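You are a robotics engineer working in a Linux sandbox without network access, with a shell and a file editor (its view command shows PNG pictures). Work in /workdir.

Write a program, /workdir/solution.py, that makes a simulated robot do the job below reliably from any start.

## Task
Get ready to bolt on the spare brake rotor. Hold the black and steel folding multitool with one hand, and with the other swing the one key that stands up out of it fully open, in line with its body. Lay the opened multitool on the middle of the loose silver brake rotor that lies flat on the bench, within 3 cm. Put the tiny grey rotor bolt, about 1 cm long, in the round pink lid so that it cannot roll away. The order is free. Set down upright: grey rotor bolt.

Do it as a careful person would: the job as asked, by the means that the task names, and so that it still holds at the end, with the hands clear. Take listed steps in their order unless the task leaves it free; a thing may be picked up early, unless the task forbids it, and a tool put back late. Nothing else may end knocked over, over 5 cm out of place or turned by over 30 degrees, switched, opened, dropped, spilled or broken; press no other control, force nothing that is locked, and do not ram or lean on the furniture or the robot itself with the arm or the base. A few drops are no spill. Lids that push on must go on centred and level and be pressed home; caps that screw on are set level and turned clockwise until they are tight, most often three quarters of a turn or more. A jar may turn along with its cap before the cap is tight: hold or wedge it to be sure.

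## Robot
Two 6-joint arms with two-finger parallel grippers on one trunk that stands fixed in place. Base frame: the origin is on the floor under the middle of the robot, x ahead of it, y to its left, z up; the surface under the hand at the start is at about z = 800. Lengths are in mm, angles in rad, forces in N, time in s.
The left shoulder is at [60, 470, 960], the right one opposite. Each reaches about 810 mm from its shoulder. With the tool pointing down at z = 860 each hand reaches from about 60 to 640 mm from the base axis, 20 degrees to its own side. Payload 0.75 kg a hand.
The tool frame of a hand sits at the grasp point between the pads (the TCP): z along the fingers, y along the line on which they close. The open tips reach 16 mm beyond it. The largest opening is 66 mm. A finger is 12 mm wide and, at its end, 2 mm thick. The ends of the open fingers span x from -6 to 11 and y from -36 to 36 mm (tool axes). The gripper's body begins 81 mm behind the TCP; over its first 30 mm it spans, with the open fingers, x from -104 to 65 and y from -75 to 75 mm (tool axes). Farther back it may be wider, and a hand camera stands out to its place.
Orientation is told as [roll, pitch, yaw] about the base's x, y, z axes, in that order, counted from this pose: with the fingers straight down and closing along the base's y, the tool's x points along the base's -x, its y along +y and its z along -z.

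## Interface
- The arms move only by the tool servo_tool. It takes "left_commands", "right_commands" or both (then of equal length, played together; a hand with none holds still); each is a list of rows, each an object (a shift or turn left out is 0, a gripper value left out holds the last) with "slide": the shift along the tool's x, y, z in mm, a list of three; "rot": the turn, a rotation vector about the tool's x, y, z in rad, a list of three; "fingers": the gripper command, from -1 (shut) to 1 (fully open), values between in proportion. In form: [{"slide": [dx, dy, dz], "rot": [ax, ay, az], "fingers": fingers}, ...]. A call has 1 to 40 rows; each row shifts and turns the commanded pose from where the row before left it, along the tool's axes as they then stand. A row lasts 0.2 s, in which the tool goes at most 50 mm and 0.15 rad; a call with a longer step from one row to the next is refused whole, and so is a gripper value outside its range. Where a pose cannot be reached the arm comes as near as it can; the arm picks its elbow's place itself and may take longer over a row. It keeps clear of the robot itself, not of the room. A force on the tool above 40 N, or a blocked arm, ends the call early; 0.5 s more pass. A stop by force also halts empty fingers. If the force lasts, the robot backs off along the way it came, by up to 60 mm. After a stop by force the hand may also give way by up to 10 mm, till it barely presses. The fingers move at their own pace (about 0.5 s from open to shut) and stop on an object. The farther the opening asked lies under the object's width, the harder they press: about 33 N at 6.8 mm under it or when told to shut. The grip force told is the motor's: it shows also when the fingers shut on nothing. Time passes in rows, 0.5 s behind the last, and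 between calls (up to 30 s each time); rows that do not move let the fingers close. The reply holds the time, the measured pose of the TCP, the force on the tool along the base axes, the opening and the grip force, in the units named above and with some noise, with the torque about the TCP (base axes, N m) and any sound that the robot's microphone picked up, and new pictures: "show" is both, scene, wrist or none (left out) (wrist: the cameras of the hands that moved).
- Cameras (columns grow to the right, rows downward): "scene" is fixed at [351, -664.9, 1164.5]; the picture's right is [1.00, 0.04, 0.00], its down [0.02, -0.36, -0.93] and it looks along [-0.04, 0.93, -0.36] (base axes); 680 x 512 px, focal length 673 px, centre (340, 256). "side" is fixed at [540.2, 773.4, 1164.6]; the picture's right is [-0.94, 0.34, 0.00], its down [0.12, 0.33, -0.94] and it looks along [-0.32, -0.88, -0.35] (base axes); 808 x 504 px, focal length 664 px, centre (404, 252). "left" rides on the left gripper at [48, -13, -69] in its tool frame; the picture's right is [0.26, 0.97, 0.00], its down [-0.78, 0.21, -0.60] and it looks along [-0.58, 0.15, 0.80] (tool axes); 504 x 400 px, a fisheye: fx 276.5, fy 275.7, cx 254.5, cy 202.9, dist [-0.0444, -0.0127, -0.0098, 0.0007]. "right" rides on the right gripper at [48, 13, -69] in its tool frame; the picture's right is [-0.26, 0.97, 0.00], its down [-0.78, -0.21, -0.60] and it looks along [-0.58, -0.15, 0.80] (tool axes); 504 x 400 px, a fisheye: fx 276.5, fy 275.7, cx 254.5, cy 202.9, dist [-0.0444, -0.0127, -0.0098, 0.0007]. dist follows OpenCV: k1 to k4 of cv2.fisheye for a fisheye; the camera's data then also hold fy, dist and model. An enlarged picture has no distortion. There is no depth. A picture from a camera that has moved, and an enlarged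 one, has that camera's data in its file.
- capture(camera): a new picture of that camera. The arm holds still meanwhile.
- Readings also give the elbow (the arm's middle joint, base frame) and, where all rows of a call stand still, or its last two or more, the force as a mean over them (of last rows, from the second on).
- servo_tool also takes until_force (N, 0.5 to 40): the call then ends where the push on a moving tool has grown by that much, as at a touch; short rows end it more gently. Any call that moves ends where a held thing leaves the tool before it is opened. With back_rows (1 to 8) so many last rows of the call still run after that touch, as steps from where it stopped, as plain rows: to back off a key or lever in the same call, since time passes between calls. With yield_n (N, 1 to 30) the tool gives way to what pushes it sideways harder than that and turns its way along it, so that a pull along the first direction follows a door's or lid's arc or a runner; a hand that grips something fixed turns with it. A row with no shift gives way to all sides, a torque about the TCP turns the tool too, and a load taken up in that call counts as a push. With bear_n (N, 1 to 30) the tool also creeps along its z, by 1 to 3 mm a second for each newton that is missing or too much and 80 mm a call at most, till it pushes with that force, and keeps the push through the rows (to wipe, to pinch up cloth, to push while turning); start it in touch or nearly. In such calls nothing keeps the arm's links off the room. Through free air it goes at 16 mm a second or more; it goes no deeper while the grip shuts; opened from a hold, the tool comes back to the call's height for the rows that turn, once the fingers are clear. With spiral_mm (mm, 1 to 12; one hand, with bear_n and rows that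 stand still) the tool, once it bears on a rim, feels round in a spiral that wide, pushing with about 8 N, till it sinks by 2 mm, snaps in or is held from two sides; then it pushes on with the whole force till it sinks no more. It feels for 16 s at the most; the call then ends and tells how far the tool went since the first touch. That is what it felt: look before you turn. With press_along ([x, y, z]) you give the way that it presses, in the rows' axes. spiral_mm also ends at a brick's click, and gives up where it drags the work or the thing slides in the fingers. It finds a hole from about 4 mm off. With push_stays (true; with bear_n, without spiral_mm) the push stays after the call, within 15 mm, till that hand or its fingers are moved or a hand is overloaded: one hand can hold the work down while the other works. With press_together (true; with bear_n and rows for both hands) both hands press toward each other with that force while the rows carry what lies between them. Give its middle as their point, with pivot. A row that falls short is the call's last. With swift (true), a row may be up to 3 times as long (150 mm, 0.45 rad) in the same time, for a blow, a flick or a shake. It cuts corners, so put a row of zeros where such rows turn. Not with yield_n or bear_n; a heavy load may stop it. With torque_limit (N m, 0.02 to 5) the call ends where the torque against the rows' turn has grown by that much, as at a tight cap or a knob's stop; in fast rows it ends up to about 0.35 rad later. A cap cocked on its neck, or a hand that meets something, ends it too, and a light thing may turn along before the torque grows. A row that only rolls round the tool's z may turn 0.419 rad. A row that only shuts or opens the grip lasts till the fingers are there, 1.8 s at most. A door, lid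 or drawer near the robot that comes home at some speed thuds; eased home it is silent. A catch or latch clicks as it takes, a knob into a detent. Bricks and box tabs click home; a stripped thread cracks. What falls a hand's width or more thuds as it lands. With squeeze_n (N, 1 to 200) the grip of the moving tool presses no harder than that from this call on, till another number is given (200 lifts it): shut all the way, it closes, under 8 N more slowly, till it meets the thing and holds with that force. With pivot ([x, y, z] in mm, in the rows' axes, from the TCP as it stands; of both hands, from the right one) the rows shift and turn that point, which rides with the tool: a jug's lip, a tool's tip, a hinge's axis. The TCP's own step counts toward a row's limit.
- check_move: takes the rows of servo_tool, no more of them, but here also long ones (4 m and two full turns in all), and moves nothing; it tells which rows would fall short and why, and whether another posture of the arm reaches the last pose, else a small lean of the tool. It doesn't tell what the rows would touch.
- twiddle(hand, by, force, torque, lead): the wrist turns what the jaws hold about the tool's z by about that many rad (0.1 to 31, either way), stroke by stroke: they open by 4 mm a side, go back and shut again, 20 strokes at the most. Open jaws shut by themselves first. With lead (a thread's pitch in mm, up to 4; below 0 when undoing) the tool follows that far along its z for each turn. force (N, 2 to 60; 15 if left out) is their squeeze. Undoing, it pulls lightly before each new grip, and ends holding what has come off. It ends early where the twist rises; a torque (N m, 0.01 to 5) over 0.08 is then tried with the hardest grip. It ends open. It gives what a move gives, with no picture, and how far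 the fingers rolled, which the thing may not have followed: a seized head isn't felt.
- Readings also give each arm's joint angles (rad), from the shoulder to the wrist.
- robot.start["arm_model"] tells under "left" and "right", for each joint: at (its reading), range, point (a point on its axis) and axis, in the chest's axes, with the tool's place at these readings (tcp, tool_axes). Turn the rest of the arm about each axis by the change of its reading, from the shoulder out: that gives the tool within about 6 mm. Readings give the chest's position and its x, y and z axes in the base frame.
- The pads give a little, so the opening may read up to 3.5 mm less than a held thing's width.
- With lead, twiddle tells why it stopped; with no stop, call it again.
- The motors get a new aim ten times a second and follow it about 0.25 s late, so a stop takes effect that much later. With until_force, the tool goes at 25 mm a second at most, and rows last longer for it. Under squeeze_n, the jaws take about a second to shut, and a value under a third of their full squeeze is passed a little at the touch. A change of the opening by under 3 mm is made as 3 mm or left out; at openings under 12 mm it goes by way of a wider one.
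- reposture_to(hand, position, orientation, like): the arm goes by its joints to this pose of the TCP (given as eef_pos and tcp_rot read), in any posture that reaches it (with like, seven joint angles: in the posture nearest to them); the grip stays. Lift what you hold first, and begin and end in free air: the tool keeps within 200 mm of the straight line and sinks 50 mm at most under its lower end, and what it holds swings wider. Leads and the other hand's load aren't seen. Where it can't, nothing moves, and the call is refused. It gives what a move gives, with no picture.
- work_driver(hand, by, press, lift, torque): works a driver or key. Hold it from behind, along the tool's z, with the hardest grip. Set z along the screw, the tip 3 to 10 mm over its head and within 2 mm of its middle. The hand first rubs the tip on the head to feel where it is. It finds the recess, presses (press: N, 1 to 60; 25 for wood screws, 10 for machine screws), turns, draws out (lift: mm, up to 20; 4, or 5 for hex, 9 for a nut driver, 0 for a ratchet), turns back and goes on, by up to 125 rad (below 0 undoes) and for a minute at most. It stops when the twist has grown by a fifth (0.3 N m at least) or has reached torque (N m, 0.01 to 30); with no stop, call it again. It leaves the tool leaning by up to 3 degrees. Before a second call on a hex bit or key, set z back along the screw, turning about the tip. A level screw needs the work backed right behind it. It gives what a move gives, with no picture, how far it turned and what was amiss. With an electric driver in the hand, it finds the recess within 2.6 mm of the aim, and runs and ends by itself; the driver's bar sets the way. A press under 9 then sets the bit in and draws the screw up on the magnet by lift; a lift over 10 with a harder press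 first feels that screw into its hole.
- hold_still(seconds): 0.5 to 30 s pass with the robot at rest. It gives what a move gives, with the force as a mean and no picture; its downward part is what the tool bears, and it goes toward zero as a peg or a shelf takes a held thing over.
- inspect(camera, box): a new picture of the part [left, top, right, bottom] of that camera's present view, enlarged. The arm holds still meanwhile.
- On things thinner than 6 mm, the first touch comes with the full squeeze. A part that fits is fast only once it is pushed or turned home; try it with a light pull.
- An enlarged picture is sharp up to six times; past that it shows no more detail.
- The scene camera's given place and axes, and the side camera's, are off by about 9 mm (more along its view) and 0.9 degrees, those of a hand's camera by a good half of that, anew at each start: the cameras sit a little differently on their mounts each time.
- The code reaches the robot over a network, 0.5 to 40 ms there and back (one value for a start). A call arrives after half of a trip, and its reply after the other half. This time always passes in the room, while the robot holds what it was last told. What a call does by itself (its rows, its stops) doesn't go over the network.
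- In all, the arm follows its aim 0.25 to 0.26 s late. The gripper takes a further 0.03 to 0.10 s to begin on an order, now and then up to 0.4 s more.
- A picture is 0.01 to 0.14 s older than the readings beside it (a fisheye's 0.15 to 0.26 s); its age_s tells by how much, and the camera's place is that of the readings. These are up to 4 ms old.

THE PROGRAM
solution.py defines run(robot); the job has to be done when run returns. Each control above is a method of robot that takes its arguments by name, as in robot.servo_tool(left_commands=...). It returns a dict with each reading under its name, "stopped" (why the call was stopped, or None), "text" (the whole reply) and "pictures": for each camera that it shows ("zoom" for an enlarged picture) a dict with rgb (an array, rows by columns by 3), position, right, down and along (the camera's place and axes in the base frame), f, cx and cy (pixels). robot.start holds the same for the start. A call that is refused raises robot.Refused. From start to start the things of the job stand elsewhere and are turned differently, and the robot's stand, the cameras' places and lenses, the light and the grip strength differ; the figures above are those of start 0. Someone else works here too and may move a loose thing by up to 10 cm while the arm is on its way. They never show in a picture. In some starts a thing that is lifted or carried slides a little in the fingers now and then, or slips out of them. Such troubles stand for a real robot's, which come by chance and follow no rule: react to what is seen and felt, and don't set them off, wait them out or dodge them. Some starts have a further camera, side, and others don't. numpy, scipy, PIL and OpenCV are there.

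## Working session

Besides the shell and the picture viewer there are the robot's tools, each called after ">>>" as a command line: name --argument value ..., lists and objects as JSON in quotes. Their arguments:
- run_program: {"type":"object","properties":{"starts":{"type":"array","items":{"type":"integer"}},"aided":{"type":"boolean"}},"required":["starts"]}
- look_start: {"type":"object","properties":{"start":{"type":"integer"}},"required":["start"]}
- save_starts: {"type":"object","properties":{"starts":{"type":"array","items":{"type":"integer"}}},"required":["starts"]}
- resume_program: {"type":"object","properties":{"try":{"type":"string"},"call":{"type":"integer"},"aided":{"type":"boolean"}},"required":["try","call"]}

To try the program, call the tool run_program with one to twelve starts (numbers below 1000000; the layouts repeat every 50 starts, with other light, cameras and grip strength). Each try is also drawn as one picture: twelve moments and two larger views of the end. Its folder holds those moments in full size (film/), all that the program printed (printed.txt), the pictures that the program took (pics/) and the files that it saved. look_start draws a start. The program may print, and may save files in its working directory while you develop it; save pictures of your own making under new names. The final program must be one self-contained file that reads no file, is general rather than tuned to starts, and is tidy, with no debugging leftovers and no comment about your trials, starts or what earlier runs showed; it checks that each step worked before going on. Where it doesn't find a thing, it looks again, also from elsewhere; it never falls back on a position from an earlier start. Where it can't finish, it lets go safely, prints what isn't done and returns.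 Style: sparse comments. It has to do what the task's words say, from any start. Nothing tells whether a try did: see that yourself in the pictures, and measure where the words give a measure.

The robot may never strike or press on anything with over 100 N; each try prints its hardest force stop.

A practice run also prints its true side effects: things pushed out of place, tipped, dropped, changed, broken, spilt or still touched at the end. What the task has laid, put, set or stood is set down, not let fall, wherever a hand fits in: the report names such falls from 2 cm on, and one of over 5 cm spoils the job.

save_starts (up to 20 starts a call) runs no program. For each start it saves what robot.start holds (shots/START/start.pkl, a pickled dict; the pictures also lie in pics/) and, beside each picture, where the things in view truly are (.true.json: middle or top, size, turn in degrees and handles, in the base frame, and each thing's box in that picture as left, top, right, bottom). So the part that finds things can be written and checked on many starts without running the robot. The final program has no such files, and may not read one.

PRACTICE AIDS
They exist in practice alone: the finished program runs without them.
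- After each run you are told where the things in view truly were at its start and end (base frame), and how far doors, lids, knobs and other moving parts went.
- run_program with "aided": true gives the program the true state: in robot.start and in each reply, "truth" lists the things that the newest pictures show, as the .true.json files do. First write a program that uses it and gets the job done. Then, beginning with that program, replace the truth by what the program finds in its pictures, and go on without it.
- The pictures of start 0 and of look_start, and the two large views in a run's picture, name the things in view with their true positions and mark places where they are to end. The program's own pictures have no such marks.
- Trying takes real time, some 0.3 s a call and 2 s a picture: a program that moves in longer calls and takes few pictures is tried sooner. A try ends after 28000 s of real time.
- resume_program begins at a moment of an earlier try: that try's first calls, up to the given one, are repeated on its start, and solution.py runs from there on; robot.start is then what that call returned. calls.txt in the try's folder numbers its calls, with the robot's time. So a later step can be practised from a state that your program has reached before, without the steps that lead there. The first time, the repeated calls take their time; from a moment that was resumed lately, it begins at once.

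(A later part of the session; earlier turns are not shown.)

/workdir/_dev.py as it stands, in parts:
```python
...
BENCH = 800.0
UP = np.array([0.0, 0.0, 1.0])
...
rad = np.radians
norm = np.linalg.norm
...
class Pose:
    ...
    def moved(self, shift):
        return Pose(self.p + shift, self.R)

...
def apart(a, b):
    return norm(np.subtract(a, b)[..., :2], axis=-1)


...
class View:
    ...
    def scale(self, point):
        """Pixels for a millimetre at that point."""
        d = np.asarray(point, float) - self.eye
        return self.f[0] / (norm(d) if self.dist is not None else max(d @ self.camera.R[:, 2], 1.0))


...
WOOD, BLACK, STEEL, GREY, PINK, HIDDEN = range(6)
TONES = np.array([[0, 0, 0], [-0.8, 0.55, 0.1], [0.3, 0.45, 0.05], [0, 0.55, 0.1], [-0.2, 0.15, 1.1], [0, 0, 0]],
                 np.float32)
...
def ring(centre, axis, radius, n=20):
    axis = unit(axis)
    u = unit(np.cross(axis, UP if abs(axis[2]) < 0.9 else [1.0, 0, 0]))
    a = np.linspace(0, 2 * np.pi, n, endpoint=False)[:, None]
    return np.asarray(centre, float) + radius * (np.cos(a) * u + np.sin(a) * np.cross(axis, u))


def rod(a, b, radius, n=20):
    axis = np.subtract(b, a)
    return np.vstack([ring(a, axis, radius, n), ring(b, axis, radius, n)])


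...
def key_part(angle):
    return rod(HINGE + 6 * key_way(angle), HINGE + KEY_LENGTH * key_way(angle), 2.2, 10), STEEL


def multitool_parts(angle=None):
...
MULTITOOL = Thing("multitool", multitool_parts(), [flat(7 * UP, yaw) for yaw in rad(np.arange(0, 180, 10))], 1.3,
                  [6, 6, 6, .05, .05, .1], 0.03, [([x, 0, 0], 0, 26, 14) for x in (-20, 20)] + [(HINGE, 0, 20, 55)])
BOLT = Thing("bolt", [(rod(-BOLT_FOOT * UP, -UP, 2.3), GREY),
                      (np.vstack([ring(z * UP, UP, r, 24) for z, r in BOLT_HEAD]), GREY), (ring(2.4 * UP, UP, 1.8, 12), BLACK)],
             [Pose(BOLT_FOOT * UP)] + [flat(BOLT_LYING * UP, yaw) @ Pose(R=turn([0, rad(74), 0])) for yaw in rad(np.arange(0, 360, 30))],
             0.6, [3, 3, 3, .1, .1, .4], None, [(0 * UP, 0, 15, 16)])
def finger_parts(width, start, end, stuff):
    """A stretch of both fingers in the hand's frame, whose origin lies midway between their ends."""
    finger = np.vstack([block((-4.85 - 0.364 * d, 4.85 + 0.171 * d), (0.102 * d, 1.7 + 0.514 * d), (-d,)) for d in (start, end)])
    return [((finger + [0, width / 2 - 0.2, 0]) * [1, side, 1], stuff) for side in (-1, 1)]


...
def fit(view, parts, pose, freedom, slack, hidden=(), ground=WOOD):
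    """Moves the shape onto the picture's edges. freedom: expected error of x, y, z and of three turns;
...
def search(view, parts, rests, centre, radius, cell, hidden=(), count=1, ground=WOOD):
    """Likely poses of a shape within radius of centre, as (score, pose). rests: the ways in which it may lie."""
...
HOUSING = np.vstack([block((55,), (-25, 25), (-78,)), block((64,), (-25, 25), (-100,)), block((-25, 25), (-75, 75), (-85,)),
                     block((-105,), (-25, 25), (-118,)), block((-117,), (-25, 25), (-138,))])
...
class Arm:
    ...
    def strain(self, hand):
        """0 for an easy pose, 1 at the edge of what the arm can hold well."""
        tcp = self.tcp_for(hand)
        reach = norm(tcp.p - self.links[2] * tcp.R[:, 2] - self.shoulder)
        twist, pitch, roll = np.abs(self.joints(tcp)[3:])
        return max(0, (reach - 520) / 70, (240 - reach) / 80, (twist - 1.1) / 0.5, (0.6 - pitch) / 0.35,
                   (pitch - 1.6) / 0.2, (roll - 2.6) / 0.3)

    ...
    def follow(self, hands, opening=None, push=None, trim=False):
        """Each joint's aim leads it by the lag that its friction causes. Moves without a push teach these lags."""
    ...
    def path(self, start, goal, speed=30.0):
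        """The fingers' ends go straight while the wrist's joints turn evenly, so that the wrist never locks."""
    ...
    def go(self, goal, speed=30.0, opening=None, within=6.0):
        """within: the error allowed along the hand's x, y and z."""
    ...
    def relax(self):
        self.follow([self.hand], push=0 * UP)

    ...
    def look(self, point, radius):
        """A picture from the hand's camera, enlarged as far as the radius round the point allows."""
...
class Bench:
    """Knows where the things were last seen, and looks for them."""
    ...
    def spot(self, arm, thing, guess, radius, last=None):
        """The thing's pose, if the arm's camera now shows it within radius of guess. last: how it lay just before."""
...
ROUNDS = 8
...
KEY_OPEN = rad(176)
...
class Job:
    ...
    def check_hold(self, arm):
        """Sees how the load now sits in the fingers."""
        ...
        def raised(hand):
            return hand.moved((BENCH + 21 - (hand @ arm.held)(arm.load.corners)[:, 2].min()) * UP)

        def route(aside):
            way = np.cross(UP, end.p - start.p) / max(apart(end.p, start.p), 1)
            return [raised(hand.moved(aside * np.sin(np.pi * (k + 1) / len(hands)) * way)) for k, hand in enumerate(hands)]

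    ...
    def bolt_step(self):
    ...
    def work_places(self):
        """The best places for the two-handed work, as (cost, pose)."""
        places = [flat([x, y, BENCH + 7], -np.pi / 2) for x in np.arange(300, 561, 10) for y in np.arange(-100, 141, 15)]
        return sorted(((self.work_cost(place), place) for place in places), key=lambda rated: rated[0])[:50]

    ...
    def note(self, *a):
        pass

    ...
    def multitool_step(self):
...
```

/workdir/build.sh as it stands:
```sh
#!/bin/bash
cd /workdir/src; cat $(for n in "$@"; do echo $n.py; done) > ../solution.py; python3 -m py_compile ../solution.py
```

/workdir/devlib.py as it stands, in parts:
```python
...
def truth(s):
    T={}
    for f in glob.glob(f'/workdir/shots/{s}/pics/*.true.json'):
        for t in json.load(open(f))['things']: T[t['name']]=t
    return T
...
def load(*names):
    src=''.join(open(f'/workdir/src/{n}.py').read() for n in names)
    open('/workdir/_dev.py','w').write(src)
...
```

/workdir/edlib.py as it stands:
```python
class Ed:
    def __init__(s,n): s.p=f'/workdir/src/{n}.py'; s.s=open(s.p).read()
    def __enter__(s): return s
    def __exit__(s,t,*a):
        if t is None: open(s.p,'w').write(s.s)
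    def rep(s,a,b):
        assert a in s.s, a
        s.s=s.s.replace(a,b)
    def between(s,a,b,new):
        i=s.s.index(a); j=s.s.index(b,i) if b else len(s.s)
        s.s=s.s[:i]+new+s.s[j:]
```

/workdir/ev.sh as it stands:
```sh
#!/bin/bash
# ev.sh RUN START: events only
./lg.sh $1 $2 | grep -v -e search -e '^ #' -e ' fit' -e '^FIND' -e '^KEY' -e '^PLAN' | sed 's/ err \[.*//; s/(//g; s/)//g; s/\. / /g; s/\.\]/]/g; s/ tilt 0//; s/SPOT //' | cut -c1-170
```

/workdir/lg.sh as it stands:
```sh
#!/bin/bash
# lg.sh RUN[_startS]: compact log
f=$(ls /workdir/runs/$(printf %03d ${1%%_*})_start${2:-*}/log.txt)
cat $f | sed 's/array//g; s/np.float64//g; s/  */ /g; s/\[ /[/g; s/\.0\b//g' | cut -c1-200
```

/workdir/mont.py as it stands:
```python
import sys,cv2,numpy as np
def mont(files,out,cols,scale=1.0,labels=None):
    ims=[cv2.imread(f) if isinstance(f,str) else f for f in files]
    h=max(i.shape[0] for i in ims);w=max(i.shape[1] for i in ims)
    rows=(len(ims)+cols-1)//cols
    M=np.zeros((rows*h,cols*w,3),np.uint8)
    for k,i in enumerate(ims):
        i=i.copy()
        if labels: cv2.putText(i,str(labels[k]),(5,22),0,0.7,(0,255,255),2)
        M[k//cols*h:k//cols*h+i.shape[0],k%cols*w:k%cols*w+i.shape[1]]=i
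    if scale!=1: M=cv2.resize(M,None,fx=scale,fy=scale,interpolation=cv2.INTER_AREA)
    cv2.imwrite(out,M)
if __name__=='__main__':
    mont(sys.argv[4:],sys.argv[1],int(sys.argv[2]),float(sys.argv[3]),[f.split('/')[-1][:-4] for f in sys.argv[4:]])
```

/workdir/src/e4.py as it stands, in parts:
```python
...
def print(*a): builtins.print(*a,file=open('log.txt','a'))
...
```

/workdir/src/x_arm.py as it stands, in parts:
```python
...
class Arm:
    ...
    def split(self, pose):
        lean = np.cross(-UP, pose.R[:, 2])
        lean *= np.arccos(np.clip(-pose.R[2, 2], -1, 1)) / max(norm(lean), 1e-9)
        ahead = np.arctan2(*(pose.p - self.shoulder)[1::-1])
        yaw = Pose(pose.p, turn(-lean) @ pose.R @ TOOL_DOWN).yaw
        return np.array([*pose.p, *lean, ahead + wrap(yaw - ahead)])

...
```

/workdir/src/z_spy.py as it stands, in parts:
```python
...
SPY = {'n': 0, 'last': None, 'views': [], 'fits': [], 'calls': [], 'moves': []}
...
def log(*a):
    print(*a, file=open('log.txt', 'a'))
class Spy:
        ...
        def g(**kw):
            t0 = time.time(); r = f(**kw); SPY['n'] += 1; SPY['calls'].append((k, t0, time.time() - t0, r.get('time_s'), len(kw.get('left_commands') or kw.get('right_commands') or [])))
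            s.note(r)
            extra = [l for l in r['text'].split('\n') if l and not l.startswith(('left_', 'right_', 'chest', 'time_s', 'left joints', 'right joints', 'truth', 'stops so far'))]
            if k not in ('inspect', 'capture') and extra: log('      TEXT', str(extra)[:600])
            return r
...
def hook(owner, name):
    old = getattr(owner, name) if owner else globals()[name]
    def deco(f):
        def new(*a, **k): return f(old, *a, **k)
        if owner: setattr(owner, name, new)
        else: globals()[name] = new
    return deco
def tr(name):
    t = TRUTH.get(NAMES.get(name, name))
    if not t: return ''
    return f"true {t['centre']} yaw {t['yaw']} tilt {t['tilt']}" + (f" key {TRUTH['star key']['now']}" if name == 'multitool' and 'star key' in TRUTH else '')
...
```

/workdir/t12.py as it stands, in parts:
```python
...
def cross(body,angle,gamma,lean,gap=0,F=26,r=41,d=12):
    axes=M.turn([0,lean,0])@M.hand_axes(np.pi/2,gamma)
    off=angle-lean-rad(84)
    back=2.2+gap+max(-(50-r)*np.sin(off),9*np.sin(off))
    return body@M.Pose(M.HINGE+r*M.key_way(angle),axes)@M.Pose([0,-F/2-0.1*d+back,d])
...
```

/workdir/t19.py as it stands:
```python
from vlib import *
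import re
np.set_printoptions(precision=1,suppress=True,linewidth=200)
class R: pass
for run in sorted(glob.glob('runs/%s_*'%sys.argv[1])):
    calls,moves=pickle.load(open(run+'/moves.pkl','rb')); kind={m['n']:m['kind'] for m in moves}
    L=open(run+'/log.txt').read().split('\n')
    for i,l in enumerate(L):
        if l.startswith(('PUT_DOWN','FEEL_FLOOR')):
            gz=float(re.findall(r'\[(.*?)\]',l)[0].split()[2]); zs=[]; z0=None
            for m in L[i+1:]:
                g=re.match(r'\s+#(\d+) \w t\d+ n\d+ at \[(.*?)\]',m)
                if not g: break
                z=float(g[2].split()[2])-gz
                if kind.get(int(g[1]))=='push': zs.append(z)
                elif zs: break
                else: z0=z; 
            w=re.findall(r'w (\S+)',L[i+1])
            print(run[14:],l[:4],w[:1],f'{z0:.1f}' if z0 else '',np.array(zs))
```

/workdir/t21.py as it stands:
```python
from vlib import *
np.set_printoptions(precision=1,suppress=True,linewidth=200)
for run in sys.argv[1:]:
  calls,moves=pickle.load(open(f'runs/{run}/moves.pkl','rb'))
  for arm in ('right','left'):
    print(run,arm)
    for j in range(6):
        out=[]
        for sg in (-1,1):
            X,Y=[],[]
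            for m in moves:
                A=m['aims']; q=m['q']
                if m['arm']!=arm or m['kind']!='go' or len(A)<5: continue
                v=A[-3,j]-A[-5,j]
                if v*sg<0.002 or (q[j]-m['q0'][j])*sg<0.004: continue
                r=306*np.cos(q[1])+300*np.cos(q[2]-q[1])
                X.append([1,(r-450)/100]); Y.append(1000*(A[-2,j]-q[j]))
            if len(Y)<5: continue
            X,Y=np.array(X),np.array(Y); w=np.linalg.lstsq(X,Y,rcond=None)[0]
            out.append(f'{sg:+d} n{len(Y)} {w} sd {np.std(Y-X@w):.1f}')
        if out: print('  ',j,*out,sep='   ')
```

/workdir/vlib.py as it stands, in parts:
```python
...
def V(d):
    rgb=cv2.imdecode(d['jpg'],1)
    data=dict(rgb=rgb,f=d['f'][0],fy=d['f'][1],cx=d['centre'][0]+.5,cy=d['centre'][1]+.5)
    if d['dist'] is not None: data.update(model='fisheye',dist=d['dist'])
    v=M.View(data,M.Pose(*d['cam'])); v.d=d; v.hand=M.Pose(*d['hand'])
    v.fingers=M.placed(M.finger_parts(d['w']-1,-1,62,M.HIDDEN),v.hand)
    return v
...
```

```bash
cd /workdir; ./lg.sh 26 14 | grep -A14 -E "^TAKE #98" | cut -c1-170; ls runs/026_start14 runs/026_start14/film; ./ev.sh 26 15 | grep -B8 -A6 TROUBLE | cut -c1-190
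```

```text
TAKE #98 t126 right multitool [578.3 -40.5 807. ] 
 #99 r t128 n7 at [578.9 -43.9 804.6] err [-0.6 -0.4 0.5] F [9 6 0] w 38.2
CARRY #99 t128 right [340. 121.7 804.5]
 #100 r t130 n8 at [577. -44.2 822.1] err [3.3 1.7 1.7] F [4 4 -4] w 38.2
MOVED spare bolt [404, -98, 807] [396, -108, 805] 74
MOVED pink tub lid [416, -80, 806] [412, -88, 806] 0
 TEXT ['stopped in row 10 (right hand): the held thing left the tool; the commanded pose is now the measured one']
 #101 r t133 n24 at [481. 24.9 830. ] err [62.1 -141.6 -73.2] F [-2 0 0] w 0.2
TROUBLE the right arm stopped in row 10 (right hand): the held thing left the tool; the commanded pose is now the measured one
RECOVER #101 t133
 #102 r t135 n4 at [480.6 23.7 829.2] err [63.5 -141.2 -73.4] F [-5 -4 0] w 15.8
 #103 r t137 n8 at [469.1 -34.6 905.4] err [-12.8 -0.2 -8.9] F [2 1 -1] w 15.8
 #104 r t138 n3 at [469. -35.7 902.2] err [-9.8 -0.4 -7.5] F [-4 -4 -2] w 15.8
 #105 r t144 n24 at [278. -408.1 1002.3] err [2. 0.7 -2.3] F [0 -1 -3] w 66
 #107 l t146 n4 at [278.6 409.6 1000.8] err [1.4 0.6 -0.8] F [0 -1 0] w 66
runs/026_start14:
calls.txt
film
film.png
log.txt
moves.pkl
pics
printed.txt
solution.py
views.pkl

runs/026_start14/film:
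00_0s.png
01_34s.png
02_56s.png
03_92s.png
04_118s.png
05_152s.png
06_194s.png
07_243s.png
08_307s.png
09_426s.png
10_528s.png
11_624s.png
 STEP aim 182 behind [2 -0 -2.3] force [6.5 -0.1 2.1] body [521 -7.3 806.9] true [527, -12, 807] yaw -88 key 180 Fl [6 -4 9]
 STEP aim 186 behind [4.3 0.5 -2.9] force [8.7 0.1 0.7] body [520.9 -7.1 806.8] true [527, -12, 807] yaw -88 key 180 Fl [6 -5 8]
 STEP aim 186 behind [4.3 0.1 -2.5] force [10.9 0.2 -0.5] body [520.8 -7.2 806.9] true [527, -12, 807] yaw -88 key 180 Fl [4 -4 9]
 right multitool [518.7, -6.7, 807 ], -88, 0 true [527, -11, 807] yaw -88 key 180
 key v63 182 clarity 0.98 body yaw -88 true [527, -11, 807] yaw -88 key 180
 HELD v64 [0.77] change [-0.1 -0.1 0.3] [-1.9 -0.7 -0 ] [-17.5 -0 12.8] at [518.4 -4.7 807 ] -88 1.6 true [527, -11, 807] yaw -88 key 180
CARRY #185 t279 left [403 177.1 806.4]
 TEXT ['stopped in row 11 left hand: the held thing left the tool; the commanded pose is now the measured one']
TROUBLE the left arm stopped in row 11 left hand: the held thing left the tool; the commanded pose is now the measured one
RECOVER #187 t285
MULTITOOL_STEP #193 t297
 left multitool None true [470, 72, 808] yaw -88 tilt 3 key 173.9
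 left multitool [459.5, 76.9, 809 ], -88, 0 true [470, 72, 808] yaw -88 tilt 3 key 173.9
 left multitool [461.4, 78.4, 807 ], -87, 0 true [470, 72, 808] yaw -88 tilt 3 key 173.9
 key v73 174 clarity 0.97 body yaw -87 true [470, 72, 808] yaw -88 tilt 3 key 173.9
--
 key v83 175 clarity 0.97 body yaw -89 true [518, 2, 807] yaw -89 key 173.9
 left brake rotor [400.6, 147.9, 800 ], 0, 0 true [411, 144, 801] yaw 108
 left multitool [509.1, 10 , 807 ], -88, 0 true [518, 2, 807] yaw -89 key 173.9
 left multitool [509 , 9.1, 807 ], -89, 0 true [518, 2, 807] yaw -89 key 173.9
 left multitool [508.8, 8.7, 807 ], -89, 0 true [518, 2, 807] yaw -89 key 173.9
TAKE #268 t412 left multitool [508.8 8.7 807 ] 
CARRY #269 t414 left [402.4 176.5 806.5]
 TEXT ['stopped in row 6 left hand: the held thing left the tool; the commanded pose is now the measured one']
TROUBLE the left arm stopped in row 6 left hand: the held thing left the tool; the commanded pose is now the measured one
RECOVER #272 t420
MULTITOOL_STEP #278 t431
 left multitool [502.5, 18.3, 807 ], -88, 0 true [510, 15, 807] yaw -88 key 161.9
 left multitool [501.8, 21 , 807 ], -88, 0 true [510, 15, 807] yaw -88 key 161.9
 key v93 163 clarity 0.97 body yaw -88 true [510, 15, 807] yaw -88 key 161.9
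 left brake rotor [400.4, 147.5, 800 ], 0, 0 true [411, 144, 801] yaw 108
```

```bash
cd /workdir; python3 - <<'E'
import glob,re,collections
R=[]
for f in sorted(glob.glob('runs/02*/log.txt')):
    prev=''
    for l in open(f):
        m=re.search(r'key v(\d+) (\d+) clarity ([\d.]+).* key ([\d.]+)',l)
        if l.startswith('KEY'): prev=l.split()[-1]
        if m and float(m[4])>160: R.append((float(m[4]),int(m[2]),prev,f[5:17],m[1]))
print(collections.Counter((r[2],r[1]) for r in R if r[0]>=179))
print(sorted((r[0],r[1]) for r in R if r[0]<179))
E
python3 t21.py 026_start30; python3 t19.py 026 | cut -c1-220 | head -40
```

```text
Counter({('right', 180): 9, ('left', 180): 7, ('right', 181): 7, ('left', 179): 5, ('left', 181): 4, ('right', 179): 2, ('', 180): 1, ('', 178): 1, ('', 179): 1, ('right', 178): 1, ('left', 177): 1, ('right', 182): 1})
[(161.9, 163), (161.9, 163), (171.5, 172), (172.0, 171), (172.0, 171), (172.0, 172), (172.6, 172), (172.6, 175), (173.9, 174), (173.9, 175)]
026_start30 right
     0   -1 n16 [-3.4  0.4] sd 3.4   +1 n12 [2. 0.] sd 1.2
     1   -1 n21 [ 1.9 -0.8] sd 3.2   +1 n16 [42.7  8.9] sd 4.3
     2   -1 n20 [-14.7  -1.9] sd 5.9   +1 n18 [-3.3 -3.7] sd 3.9
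     3   -1 n9 [-6.1  1.6] sd 4.4   +1 n10 [ 4.6 -2.6] sd 3.2
     4   -1 n18 [-3.5  1.1] sd 3.8   +1 n18 [2.5 1.2] sd 4.5
     5   -1 n10 [-4.2  2.9] sd 1.6   +1 n12 [ 1.7 -1.3] sd 4.1
026_start30 left
     0   -1 n16 [-5.1  0.1] sd 1.9   +1 n9 [ 1.9 -0.9] sd 2.2
     1   -1 n17 [5.3 3.5] sd 2.9   +1 n12 [46.7  9.8] sd 3.2
     2   -1 n14 [-12.5  -0.1] sd 2.8   +1 n11 [ 5.  -0.2] sd 3.5
     3   -1 n15 [-6.7 -1.4] sd 3.2   +1 n12 [ 3.3 -2.1] sd 5.6
     4   -1 n16 [-6.  1.] sd 2.6   +1 n11 [ 0.9 -2.6] sd 3.0
     5   -1 n12 [-6.2  2.5] sd 4.2   +1 n15 [4.7 0.5] sd 3.7
14 FEEL ['26.0'] 6.1 [ 4.4  2.2  1.2  0.  -0.8 -1.7 -3.1 -3.2]
14 PUT_ ['8.2'] 7.1 [3.8]
14 PUT_ ['38.2'] 5.4 [ 3.4  0.5 -0.2 -0.1  0.4]
14 PUT_ ['38.6'] 7.6 [ 6.   4.9  1.9  1.3  0.2 -0.3]
14 FEEL ['26.0'] 5.7 [ 4.1  1.8  0.9 -1.2 -1.4 -2.8 -2.7]
14 PUT_ ['8.2'] 4.4 []
15 FEEL ['26.0'] 5.0 [4.5 3.3 1.9 1.4 1.4]
15 PUT_ ['8.4'] 5.5 []
15 PUT_ ['38.4'] 4.2 [ 2.9  0.7  1.2 -0.3 -0.8 -0.4]
15 PUT_ ['38.4'] 7.3 [3.7 4.  1.2 0.6 0.6]
15 PUT_ ['38.6'] 5.8 [ 3.1  2.9  1.1 -0.5 -0.6 -0.6]
28 FEEL ['26.1'] 6.7 [5.8 1.9 0.8 0.7 0.8]
28 FEEL ['26.1'] 4.6 [2.3 0.6 0.5 1.1 0.3 0.3]
28 PUT_ ['8.2'] 6.7 [3.7 3.3 3. ]
28 PUT_ ['38.3'] 5.4 [3.7 3.4 0.8 0.8 0.9]
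28 PUT_ ['38.6'] 6.7 [ 3.5  1.7 -0.4 -1.  -1.1 -1.1]
30 FEEL ['26.0'] 5.5 [ 4.   2.4  0.9  0.   0.  -0.1]
30 PUT_ ['8.4'] 6.3 []
30 PUT_ ['38.5'] 5.6 [1.9 1.6 0.4 0.5 0.5]
30 PUT_ ['38.7'] 6.3 [ 2.4  1.2 -0.2 -0.7 -1.1 -1.1]
34 FEEL ['25.8'] 7.1 [ 3.   0.8 -1.5 -1.3 -1.7 -1.7 -1.8]
34 PUT_ ['8.2'] 5.9 []
34 PUT_ ['38.4'] 6.2 [2.7 2.  2.1 2.5 2.2]
34 PUT_ ['38.4'] 4.7 [ 2.5  1.2 -0.5 -0.4 -1.4 -1.5 -1.4]
45 FEEL ['26.0'] 6.1 [ 3.8  1.   0.2 -0.3 -0.3 -0.4]
45 PUT_ ['8.1'] 6.0 [5.3 3.3]
45 PUT_ ['38.5'] 6.8 [ 3.8  0.7  0.1 -0.3 -0.4 -0.7]
48 FEEL ['26.0'] 5.6 [3.7 2.5 0.2 0.1 0.1 0. ]
48 PUT_ []  []
48 PUT_ ['38.2'] 4.9 [ 4.3  4.2  2.3  0.2 -0.1  0.2]
48 PUT_ ['38.5'] 5.7 [2.2 1.7 0.8 0.6 0.7]
```

```bash
cd /workdir; ./lg.sh 26 48 | grep -v '^ #' | sed 's/ err \[.*//' | sed -n '/TROUBLE/,/MULTITOOL_STEP/p' | grep -v "pink lid r" | cut -c1-150 | head -110
```

```text
TROUBLE the bolt is no longer where it was
RECOVER #25 t41
BOLT_STEP #31 t51
FIND #31 t51 right pink lid
 fit v12 pink lid 1.00 by [-2.8 -4.3 3.8] to [334.7 -80.2 799.8] yaw -0 tilt 1.2 []
 SPOT right pink lid (([334.7, -79.9, 800. ]), 0, 0) true [340, -80, 806] yaw -90 tilt 0
FIND #33 t56 right bolt
 search v13 bolt r35 0.1s [0.03, 0.03, 0.03, 0.02]
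 SPOT right bolt None true [394, -300, 803] yaw -85 tilt 74
 search v14 bolt r115 0.4s [0.48, 0.39, 0.22, 0.21]
 fit v15 bolt 0.26 by [0.4 0.2 0.2] to [391.4 -296.5 804.9] yaw -145 tilt 74.4 []
 fit v16 bolt 0.19 by [0.1 -1.9 -1.1] to [416.5 -192.3 807.5] yaw -1 tilt 0.7 []
 SPOT right bolt None true [394, -300, 803] yaw -85 tilt 74
 search v17 bolt r35 0.1s [0.62, 0.5, 0.49, 0.48]
 fit v18 bolt 0.17 by [0.4 0.1 0. ] to [358.2 211.6 806.7] yaw 60 tilt 74.1 []
 fit v19 bolt 0.36 by [0.4 0.4 -0.7] to [390.6 234.1 806. ] yaw 133 tilt 73.5 []
 fit v20 bolt 0.24 by [-1. 0.7 0.2] to [343.6 227.2 806.9] yaw -87 tilt 71.6 []
 fit v21 bolt 0.13 by [-0.1 0.7 0.8] to [360.7 226.6 807.5] yaw 96 tilt 74.2 []
 SPOT right bolt None true [394, -300, 803] yaw -85 tilt 74
 search v22 bolt r115 0.3s [0.63, 0.62, 0.6, 0.51]
 fit v23 bolt 0.19 by [0.3 -0.4 -0.1] to [357.9 210.7 806.6] yaw 57 tilt 74.2 []
 fit v24 bolt 0.16 by [-1.1 -0.1 -0.4] to [340. 295.7 806.3] yaw 59 tilt 74.1 []
 fit v25 bolt 0.24 by [-1.2 -0.4 -0.2] to [317.9 222.4 806.5] yaw -14 tilt 75.2 []
 fit v26 bolt 0.19 by [-1.4 0.9 0.6] to [378.2 280.2 807.3] yaw -12 tilt 75 []
 SPOT right bolt None true [394, -300, 803] yaw -85 tilt 74
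 search v27 bolt r35 0.1s [0.59, 0.5, 0.5, 0.43]
 fit v28 bolt 0.18 by [-0.3 -0.7 -1.3] to [336.7 294.1 805.4] yaw 66 tilt 73.9 []
 fit v29 bolt 0.10 by [-1.7 -0.4 -1.1] to [325.7 266.3 805.6] yaw 26 tilt 73.8 []
 fit v30 bolt 0.38 by [1.2 -0.5 0.2] to [347.8 309.4 806.9] yaw 43 tilt 73.6 []
 fit v31 bolt 0.19 by [-0.6 0.4 0.4] to [347.8 273.1 807.1] yaw -35 tilt 72.3 []
 SPOT right bolt None true [394, -300, 803] yaw -85 tilt 74
 search v32 bolt r115 0.4s [0.65, 0.61, 0.59, 0.53]
 fit v33 bolt 0.26 by [0.2 0.4 -0.1] to [352.9 211.7 806.6] yaw 67 tilt 73.9 []
 fit v34 bolt 0.16 by [0.2 -0.5 -0.8] to [337.9 295.3 805.9] yaw 60 tilt 74 []
 fit v35 bolt 0.21 by [0.6 -0.4 0. ] to [340.7 192.6 806.7] yaw 119 tilt 75.8 []
 fit v36 bolt 0.12 by [1.2 -0.7 -0.1] to [328.6 228. 806.6] yaw 24 tilt 74.3 []
 SPOT right bolt None true [394, -300, 803] yaw -85 tilt 74
 search v37 bolt r35 0.1s [0.1, 0.08, 0.06, 0.05]
 SPOT right bolt None true [394, -300, 803] yaw -85 tilt 74
 search v38 bolt r115 0.4s [0.49, 0.44, 0.43, 0.38]
 fit v39 bolt 0.13 by [1.1 -0.2 -0.1] to [382.2 198.8 804.6] yaw 115 tilt 73.6 []
 fit v40 bolt 0.41 by [-1.4 0.5 0.9] to [378.2 286.7 805.6] yaw -7 tilt 75.4 []
 fit v41 bolt 0.29 by [-0.8 0.3 0.1] to [416. 223. 804.8] yaw 99 tilt 74.7 []
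 fit v42 bolt 0.09 by [-0.7 0.3 0.4] to [396.3 238.1 805.1] yaw -47 tilt 73 []
 SPOT right bolt None true [394, -300, 803] yaw -85 tilt 74
 search v43 bolt r35 0.1s [0.08, 0.06, 0.06, 0.05]
 SPOT right bolt None true [394, -300, 803] yaw -85 tilt 74
 search v44 bolt r115 0.4s [0.15, 0.14, 0.07, 0.06]
 SPOT right bolt None true [394, -300, 803] yaw -85 tilt 74
 search v45 bolt r35 0.1s [0.09, 0.07, 0.06, 0.05]
 SPOT right bolt None true [394, -300, 803] yaw -85 tilt 74
 search v46 bolt r115 0.4s [0.6, 0.58, 0.51, 0.48]
 fit v47 bolt 0.17 by [-0.2 1.5 1. ] to [487.1 -104.9 805.7] yaw -86 tilt 73.1 []
 fit v48 bolt 0.23 by [1. 0.2 0.1] to [485.9 -148.3 804.8] yaw 111 tilt 73.6 []
 fit v49 bolt 0.21 by [-0.5 0.2 0.1] to [455.8 -164.9 804.8] yaw -5 tilt 74.8 []
 fit v50 bolt 0.26 by [0.3 -1.3 -0.2] to [486. -165.7 804.5] yaw 125 tilt 73.1 []
 SPOT right bolt None true [394, -300, 803] yaw -85 tilt 74
 search v51 bolt r35 0.1s [0.12, 0.07, 0.06, 0.06]
 SPOT right bolt None true [394, -300, 803] yaw -85 tilt 74
 search v52 bolt r115 0.4s [0.54, 0.18, 0.17, 0.13]
 fit v53 bolt 0.49 by [-0.9 0.1 -0.1] to [396.7 -296.4 804.6] yaw -1 tilt 74.5 []
 SPOT right bolt (([396.7, -296.5, 804.7]), -1, 74) true [394, -300, 803] yaw -85 tilt 74
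PLAN_BOLT #81 t80 right [396.7 -296.5 804.7]
 -> plan_bolt [-0.02, -0.52]
 search v54 bolt r20 0.0s [0.82, 0.07, 0.06, 0.04]
 search v54 bolt r12 0.0s [0.82]
 fit v55 bolt 0.45 by [0.5 0.4 0.4] to [393. -299.1 805.1] yaw 0 tilt 68.7 []
 SPOT right bolt (([392.9, -299.1, 804.7]), -2, 74) true [394, -300, 803] yaw -85 tilt 74
PLAN_BOLT #85 t86 right [392.9 -299.1 804.7]
 -> plan_bolt [-0.04, -0.52]
 search v56 bolt r30 0.1s [0.82, 0.1, 0.08, 0.06]
 search v56 bolt r12 0.0s [0.83]
 fit v57 bolt 0.37 by [-0.4 0.1 -2.3] to [392. -299. 802.4] yaw -3 tilt 70.3 []
 SPOT right bolt (([392.5, -298.8, 804.7]), -2, 74) true [394, -300, 803] yaw -85 tilt 74
 search v58 bolt r8 0.0s [0.8, 0, 0, 0]
 search v58 bolt r8 0.0s [0.82]
 fit v59 bolt 0.35 by [-0.4 -0.1 -3. ] to [391.5 -299.6 801.7] yaw 5 tilt 75.8 []
 SPOT right bolt (([391.9, -299.2, 804.7]), 2, 74) true [394, -300, 803] yaw -85 tilt 74
FEEL_FLOOR #92 t91 [389.1 -299.1 802.4] 800
 search v60 bolt r8 0.0s [0.71, 0, 0, 0]
 search v60 bolt r8 0.0s [0.7]
 fit v61 bolt 0.59 by [0.5 -0. -0.5] to [391.8 -298.6 804.2] yaw -2 tilt 70.4 []
 SPOT right bolt (([391.8, -298.6, 804.7]), -2, 74) true [394, -300, 803] yaw -85 tilt 74
TAKE #102 t101 right bolt [391.8 -298.6 804.7] 
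CARRY #103 t103 right [321.7 -97.3 809.4]
 HELD v62 [0.66] change [1.8 -0.2 -1. ] [-0.9 -5.3 0.7] [-0.4 -0. -1.4] at [320.6 -98. 828.7] 115 0.4 true [325, -97, 826] yaw 45 tilt 2
 fit v64 pink lid 0.97 by [10.3 -9.8 1.4] to [336. -77.7 797.4] yaw -0 tilt 1.1 []
 SPOT right pink lid (([336.4, -82.1, 800. ]), 0, 0) true [340, -80, 806] yaw -90 tilt 0
CARRY #108 t112 right [323.3 -99.4 809.4]
 HELD v65 [0.67] change [1.8 -0.3 -1. ] [-0.5 -5.3 0.7] [-0.4 -0. -1.4] at [323.3 -100.7 829. ] 115 0.3 true [328, -100, 826] yaw 44 tilt 2
 fit v67 pink lid 0.96 by [8.5 -7.6 1.4] to [335.9 -77.8 797.4] yaw -0 tilt 1.2 []
 SPOT right pink lid (([336.4, -82.3, 800. ]), 0, 0) true [340, -80, 806] yaw -90 tilt 0
PUT_DOWN #112 t113 right [323.4 -99.6 809.4]
MOVED spare bolt [328, -100, 826] [327, -101, 812] 2
MOVED spare bolt [327, -101, 812] [329, -99, 811] 2
MOVED spare bolt [329, -99, 811] [327, -100, 807] 2
 -> bolt_step None
BOLT_STEP #121 t124
FIND #121 t124 right pink lid
 fit v68 pink lid 1.00 by [-2. -5.7 4.1] to [334.4 -79.1 800.1] yaw -0 tilt 1.3 []
 SPOT right pink lid (([334.5, -78.7, 800. ]), 0, 0) true [340, -80, 806] yaw -90 tilt 0
FIND #124 t130 right bolt
 search v69 bolt r35 0.1s [0.88, 0.09, 0.09, 0.09]
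 fit v70 bolt 0.62 by [0.2 -0.5 -0.9] to [324. -96.3 809.7] yaw -2 tilt 0.4 []
 SPOT right bolt (([323.9, -96.6, 810.6]), -2, 0) true [329, -99, 807] yaw 44 tilt 0
 -> bolt_step True
MULTITOOL_STEP #127 t132
```

```bash
cd /workdir; cat > t27.py <<'E'
from vlib import *
from multiprocessing import Pool
B=pickle.load(open('bolts.pkl','rb'))
def ev(tone):
    M.TONES[M.GREY]=tone
    R=[]
    for o in B:
        v=V(o['d']); p0=M.Pose(*o['p0']); c=np.append(p0.p[:2],802 if o['g']==4 else 800)
        if M.norm(v.eye-c)<180 or not o['d']['fits'][-1][4]==o['g']: continue
        f=M.search(v,M.BOLT.parts,M.BOLT.rests,c,4,.6,v.fingers,1,o['g'])
        if not f: continue
        s,p=f[0]
        q,sh=M.fit(v,M.BOLT.parts,p,M.BOLT.freedom,v.scale(p.p)*1.55,v.fingers,o['g'])
        R.append((o['off']<20,round(float(s+sh),2),round(float(s),2),round(float(sh),2),o['lying'],p.tilt>1,o['run'][5:],o['i']))
    t=sorted(r for r in R if r[0]); f=sorted(r for r in R if not r[0])[::-1]
    return f"{tone} {len(t)} {len(f)} wrong pose {sum(r[4]!=r[5] for r in t)}\n"+'\n'.join(str(r[1:4]+r[6:]) + '   false '+str(g[1:4]+g[6:]) for r,g in zip(t[:6],f[:6]))
if __name__=='__main__':
    with Pool(2) as p:
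        for r in p.imap(ev,[(0,.55,.1),(-.15,.38,.08),(-.2,.4,.1),(-.3,.35,.08)]): print(r)
E
time python3 t27.py
```

```text
(0, 0.55, 0.1) 121 28 wrong pose 0
(0.94, 0.54, 0.4, '024_start30', 131)   false (0.94, 0.63, 0.31, '026_start48', 50)
(0.95, 0.55, 0.4, '024_start30', 107)   false (0.9, 0.63, 0.27, '026_start48', 33)
(0.99, 0.58, 0.42, '024_start30', 38)   false (0.89, 0.61, 0.27, '026_start48', 23)
(1.0, 0.56, 0.44, '024_start30', 26)   false (0.86, 0.52, 0.35, '026_start48', 30)
(1.02, 0.55, 0.46, '024_start30', 119)   false (0.81, 0.56, 0.25, '026_start48', 34)
(1.06, 0.61, 0.45, '026_start47', 32)   false (0.8, 0.48, 0.32, '026_start48', 40)
(-0.15, 0.38, 0.08) 121 28 wrong pose 0
(1.12, 0.63, 0.49, '024_start30', 107)   false (0.98, 0.63, 0.35, '026_start48', 50)
(1.13, 0.66, 0.47, '024_start30', 38)   false (0.85, 0.58, 0.27, '026_start48', 33)
(1.14, 0.62, 0.52, '024_start30', 131)   false (0.83, 0.48, 0.35, '026_start48', 30)
(1.15, 0.63, 0.52, '024_start30', 119)   false (0.83, 0.42, 0.41, '026_start48', 19)
(1.15, 0.65, 0.51, '024_start30', 26)   false (0.8, 0.45, 0.35, '026_start48', 48)
(1.2, 0.65, 0.54, '024_start30', 48)   false (0.76, 0.51, 0.25, '026_start48', 34)
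(-0.2, 0.4, 0.1) 121 28 wrong pose 0
(1.13, 0.64, 0.49, '024_start30', 107)   false (0.94, 0.62, 0.32, '026_start48', 50)
(1.14, 0.64, 0.5, '024_start30', 119)   false (0.84, 0.57, 0.28, '026_start48', 33)
(1.15, 0.67, 0.48, '024_start30', 38)   false (0.83, 0.46, 0.36, '026_start48', 30)
(1.17, 0.66, 0.51, '024_start30', 26)   false (0.82, 0.41, 0.41, '026_start48', 19)
(1.18, 0.63, 0.55, '024_start30', 131)   false (0.78, 0.46, 0.32, '026_start48', 40)
(1.22, 0.67, 0.55, '024_start30', 48)   false (0.75, 0.5, 0.25, '026_start48', 34)
(-0.3, 0.35, 0.08) 121 28 wrong pose 0
(1.17, 0.65, 0.52, '024_start30', 119)   false (0.96, 0.61, 0.35, '026_start48', 50)
(1.18, 0.65, 0.53, '024_start30', 107)   false (0.83, 0.53, 0.3, '026_start48', 47)
(1.18, 0.67, 0.51, '024_start30', 26)   false (0.81, 0.42, 0.39, '026_start48', 48)
(1.19, 0.68, 0.51, '024_start30', 38)   false (0.8, 0.42, 0.38, '026_start48', 40)
(1.2, 0.64, 0.56, '024_start30', 131)   false (0.75, 0.51, 0.24, '026_start48', 33)
(1.2, 0.67, 0.53, '024_start30', 48)   false (0.75, 0.36, 0.38, '026_start48', 19)
real	0m12.105s
user	0m22.728s
sys	0m0.991s
```

```bash
cd /workdir; cp -r src src_bak26; python3 - <<'E'
from edlib import Ed
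with Ed('b_view') as e:
    e.rep('''WOOD, BLACK, STEEL, GREY, PINK, HIDDEN = range(6)
TONES = np.array([[0, 0, 0], [-0.8, 0.55, 0.1], [0.3, 0.45, 0.05], [0, 0.55, 0.1], [-0.2, 0.15, 1.1], [0, 0, 0]],
                 np.float32)''','''WOOD, BLACK, STEEL, SILVER, PINK, GREY, HIDDEN = range(7)
TONES = np.array([[0, 0, 0], [-0.8, 0.55, 0.1], [0.3, 0.45, 0.05], [0, 0.55, 0.1], [-0.2, 0.15, 1.1],
                  [-0.3, 0.35, 0.08], [0, 0, 0]], np.float32)''')
    e.rep('(rod(0 * UP, 2 * UP, 80, 72), GREY)','(rod(0 * UP, 2 * UP, 80, 72), SILVER)')
    e.rep('(ring(2.1 * UP, UP, 30, 32), GREY)','(ring(2.1 * UP, UP, 30, 32), SILVER)')
    e.between('def key_part(angle):','def multitool_parts','')
    e.rep('def multitool_parts(angle=None):','def multitool_parts():')
    e.rep('    return parts + ([] if angle is None else [key_part(angle)])','    return parts')
with Ed('d_job') as e:
    e.rep('found += [(score + 0.25, rest, 0) for score, rest in same]','found += [(score + 0.3, rest, 0) for score, rest in same]')
    e.rep('''                break
            view = arm.look(rest.p, thing.radius + 8) if radius > thing.radius / 2 else wide
''','''                break
            if thing is BOLT and radius > 50:  # too small in this picture to tell how it lies
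                if self.spot(arm, thing, rest.p, 4):
                    return self.known[thing]
                continue
            view = arm.look(rest.p, thing.radius + 8) if radius > thing.radius / 2 else wide
''')
    e.rep('max(0.95 - score, 0.2)','max(1.05 - score, 0.3)')
    e.rep('self.leads[thing] = [pose.p for pose in poses[:5]]','self.leads[thing] = [pose.p for pose in poses[1:5]]')
    e.rep('for guess in last + self.leads[thing][1:] + grid:','for guess in last + self.leads.pop(thing, []) + grid:')
    e.between('    def cost(self, arm, hand, opening','\n\n# ---------------------------------------------------------------- the job','''    def crowding(self, hand, opening, skip=(), load=np.zeros((0, 3))):
        """0 with 15 mm of room round the hand and the points of its load, 1 with 3 mm."""
        fingers = np.vstack([points for d in (0, 18, 36) for points, _ in finger_parts(opening, d, d + 9, BLACK)])
        housing = hand(HOUSING)
        gap = min(self.gap(hand(fingers), skip), self.gap(np.vstack([housing, load]), skip, solid=True),
                  housing[:, 2].min() - BENCH - 4)
        return max(0, (15 - gap) / 12)

    def cost(self, arm, hand, *surroundings):
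        """Under 1 for a pose that the arm holds well and that keeps the hand and its load clear."""
        return max(arm.strain(hand), self.crowding(hand, *surroundings))
''')
    e.between('        def route(aside):','        self.check_hold(arm)\n\n    def put_down','''        def route(aside, rise):
            bow = aside * np.cross(UP, end.p - start.p) / max(apart(end.p, start.p), 1) + rise * UP
            return [raised(hand).moved(np.sin(np.pi * (k + 1) / len(hands)) * bow) for k, hand in enumerate(hands)]

        def cost(aside, rise):
            poses = route(aside, rise)
            crowding = max(self.bench.crowding(hand, arm.width, [arm.load], (hand @ arm.held)(arm.load.corners[::9]))
                           for hand in poses)
            return max(0.7, *map(arm.strain, poses)) + crowding + abs(aside) / 1000 + rise / 100

        start, end = raised(arm.hand), raised(goal)
        if norm(start.p - arm.hand.p) > 6:
            arm.go(start, 6, within=4)
        hands = arm.path(start, end, 20)
        bows = [(aside, rise) for aside in (0, 40, -40, 80, -80, 120, -120) for rise in (0, 10)]
        arm.follow(route(*min(bows, key=lambda bow: cost(*bow))))
''')
    e.rep('ROUNDS = 8','ROUNDS = 12')
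    e.rep('KEY_OPEN = rad(176)\n','')
    e.rep('''        self.bench = Bench(robot)

''','''        self.bench = Bench(robot)
        self.strokes = 0

''')
    e.rep('''    def see_key(self, arm):''','''    def open_enough(self):
        """The least angle that counts as fully open; a little less for a key that many strokes got no farther."""
        return rad(max(178.4 - 0.5 * self.strokes, 174))

    def see_key(self, arm):''')
    e.rep('if angle > KEY_OPEN:','if angle > self.open_enough():')
    e.rep('self.see_key(arm) > KEY_OPEN - rad(2)','self.see_key(arm) > self.open_enough() - rad(1)')
    e.rep('''        arm.relax()
        self.bench.known[MULTITOOL] = body
        return angle
''','''        arm.relax()
        self.bench.known[MULTITOOL] = body
        self.strokes += 1
''')
    e.rep('''            self.note(body, angle, behind, force)
''','')
    e.rep('''    def note(self, *a):
        pass

''','')
    e.rep('def bolt_step(self):','def bolt_step(self, act):')
    e.rep('''        if bolt.tilt < rad(25) and apart(bolt.p, lid.p) < 55:
            return True
''','''        done = bolt.tilt < rad(25) and apart(bolt.p, lid.p) < 55
        if done or not act:
            return done
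''')
    e.rep('def multitool_step(self):','def multitool_step(self, act):')
    e.rep('''                return True
        places = self.work_places()''','''                return True
        if not act:
            return False
        places = self.work_places()''')
    e.rep('''        for rounds in range(ROUNDS):
            try:
                if step():''','''        for rounds in range(ROUNDS + 1):
            try:
                if step(act=rounds < ROUNDS):''')
with Ed('z_spy') as e:
    e.between("ROUNDS = 6\n","V_LAST = [None]",'''@hook(Arm, 'follow')
def _(old, self, hands, *a, **k):
    old(self, hands, *a, **k)
    if k.get('push') is not None and self.name == 'right' and self.other.load and norm(k['push']) > 0:
        log(f"  STEP behind", (hands[-1].p - self.hand.p), 'push', k['push'], tr('multitool'), 'Fl', np.round(SPY['last']['left_contact_force']).astype(int))
''')
    e.rep("if SPY['rec'] > 5:","if SPY['rec'] > 7:")
E
./build.sh a_geom b_view c_arm d_job z_spy; ls shots | wc -l; cat > t28.py <<'E'
from devlib import *
load('a_geom','b_view','c_arm','d_job')
import _dev as M, os
from multiprocessing import Pool
N={'spare bolt':M.BOLT,'pink tub lid':M.LID,'slotted brake rotor':M.ROTOR,'folding multitool':M.MULTITOOL}
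def f(s):
    class R: start=start(s)
    b=M.Bench(R); T=truth(s); o=[]
    for n,t in N.items():
        d=M.apart(b.known[t].p,T[n]['centre']) if t in b.known else 999
        if d>33: o.append((t.name,int(d),[int(M.apart(p,T[n]['centre'])) for p in b.leads[t]]))
    return s,o
if __name__=='__main__':
    with Pool(2) as p:
        for s,o in p.imap(f,sorted(int(x) for x in os.listdir('shots'))):
            if o: print(s,o)
E
time python3 t28.py
```

```text
50
16 [('pink lid', 33, []), ('brake rotor', 38, [])]
27 [('brake rotor', 34, [])]
31 [('brake rotor', 33, [])]
35 [('brake rotor', 999, [])]
real	1m5.704s
user	2m5.520s
sys	0m0.456s
```

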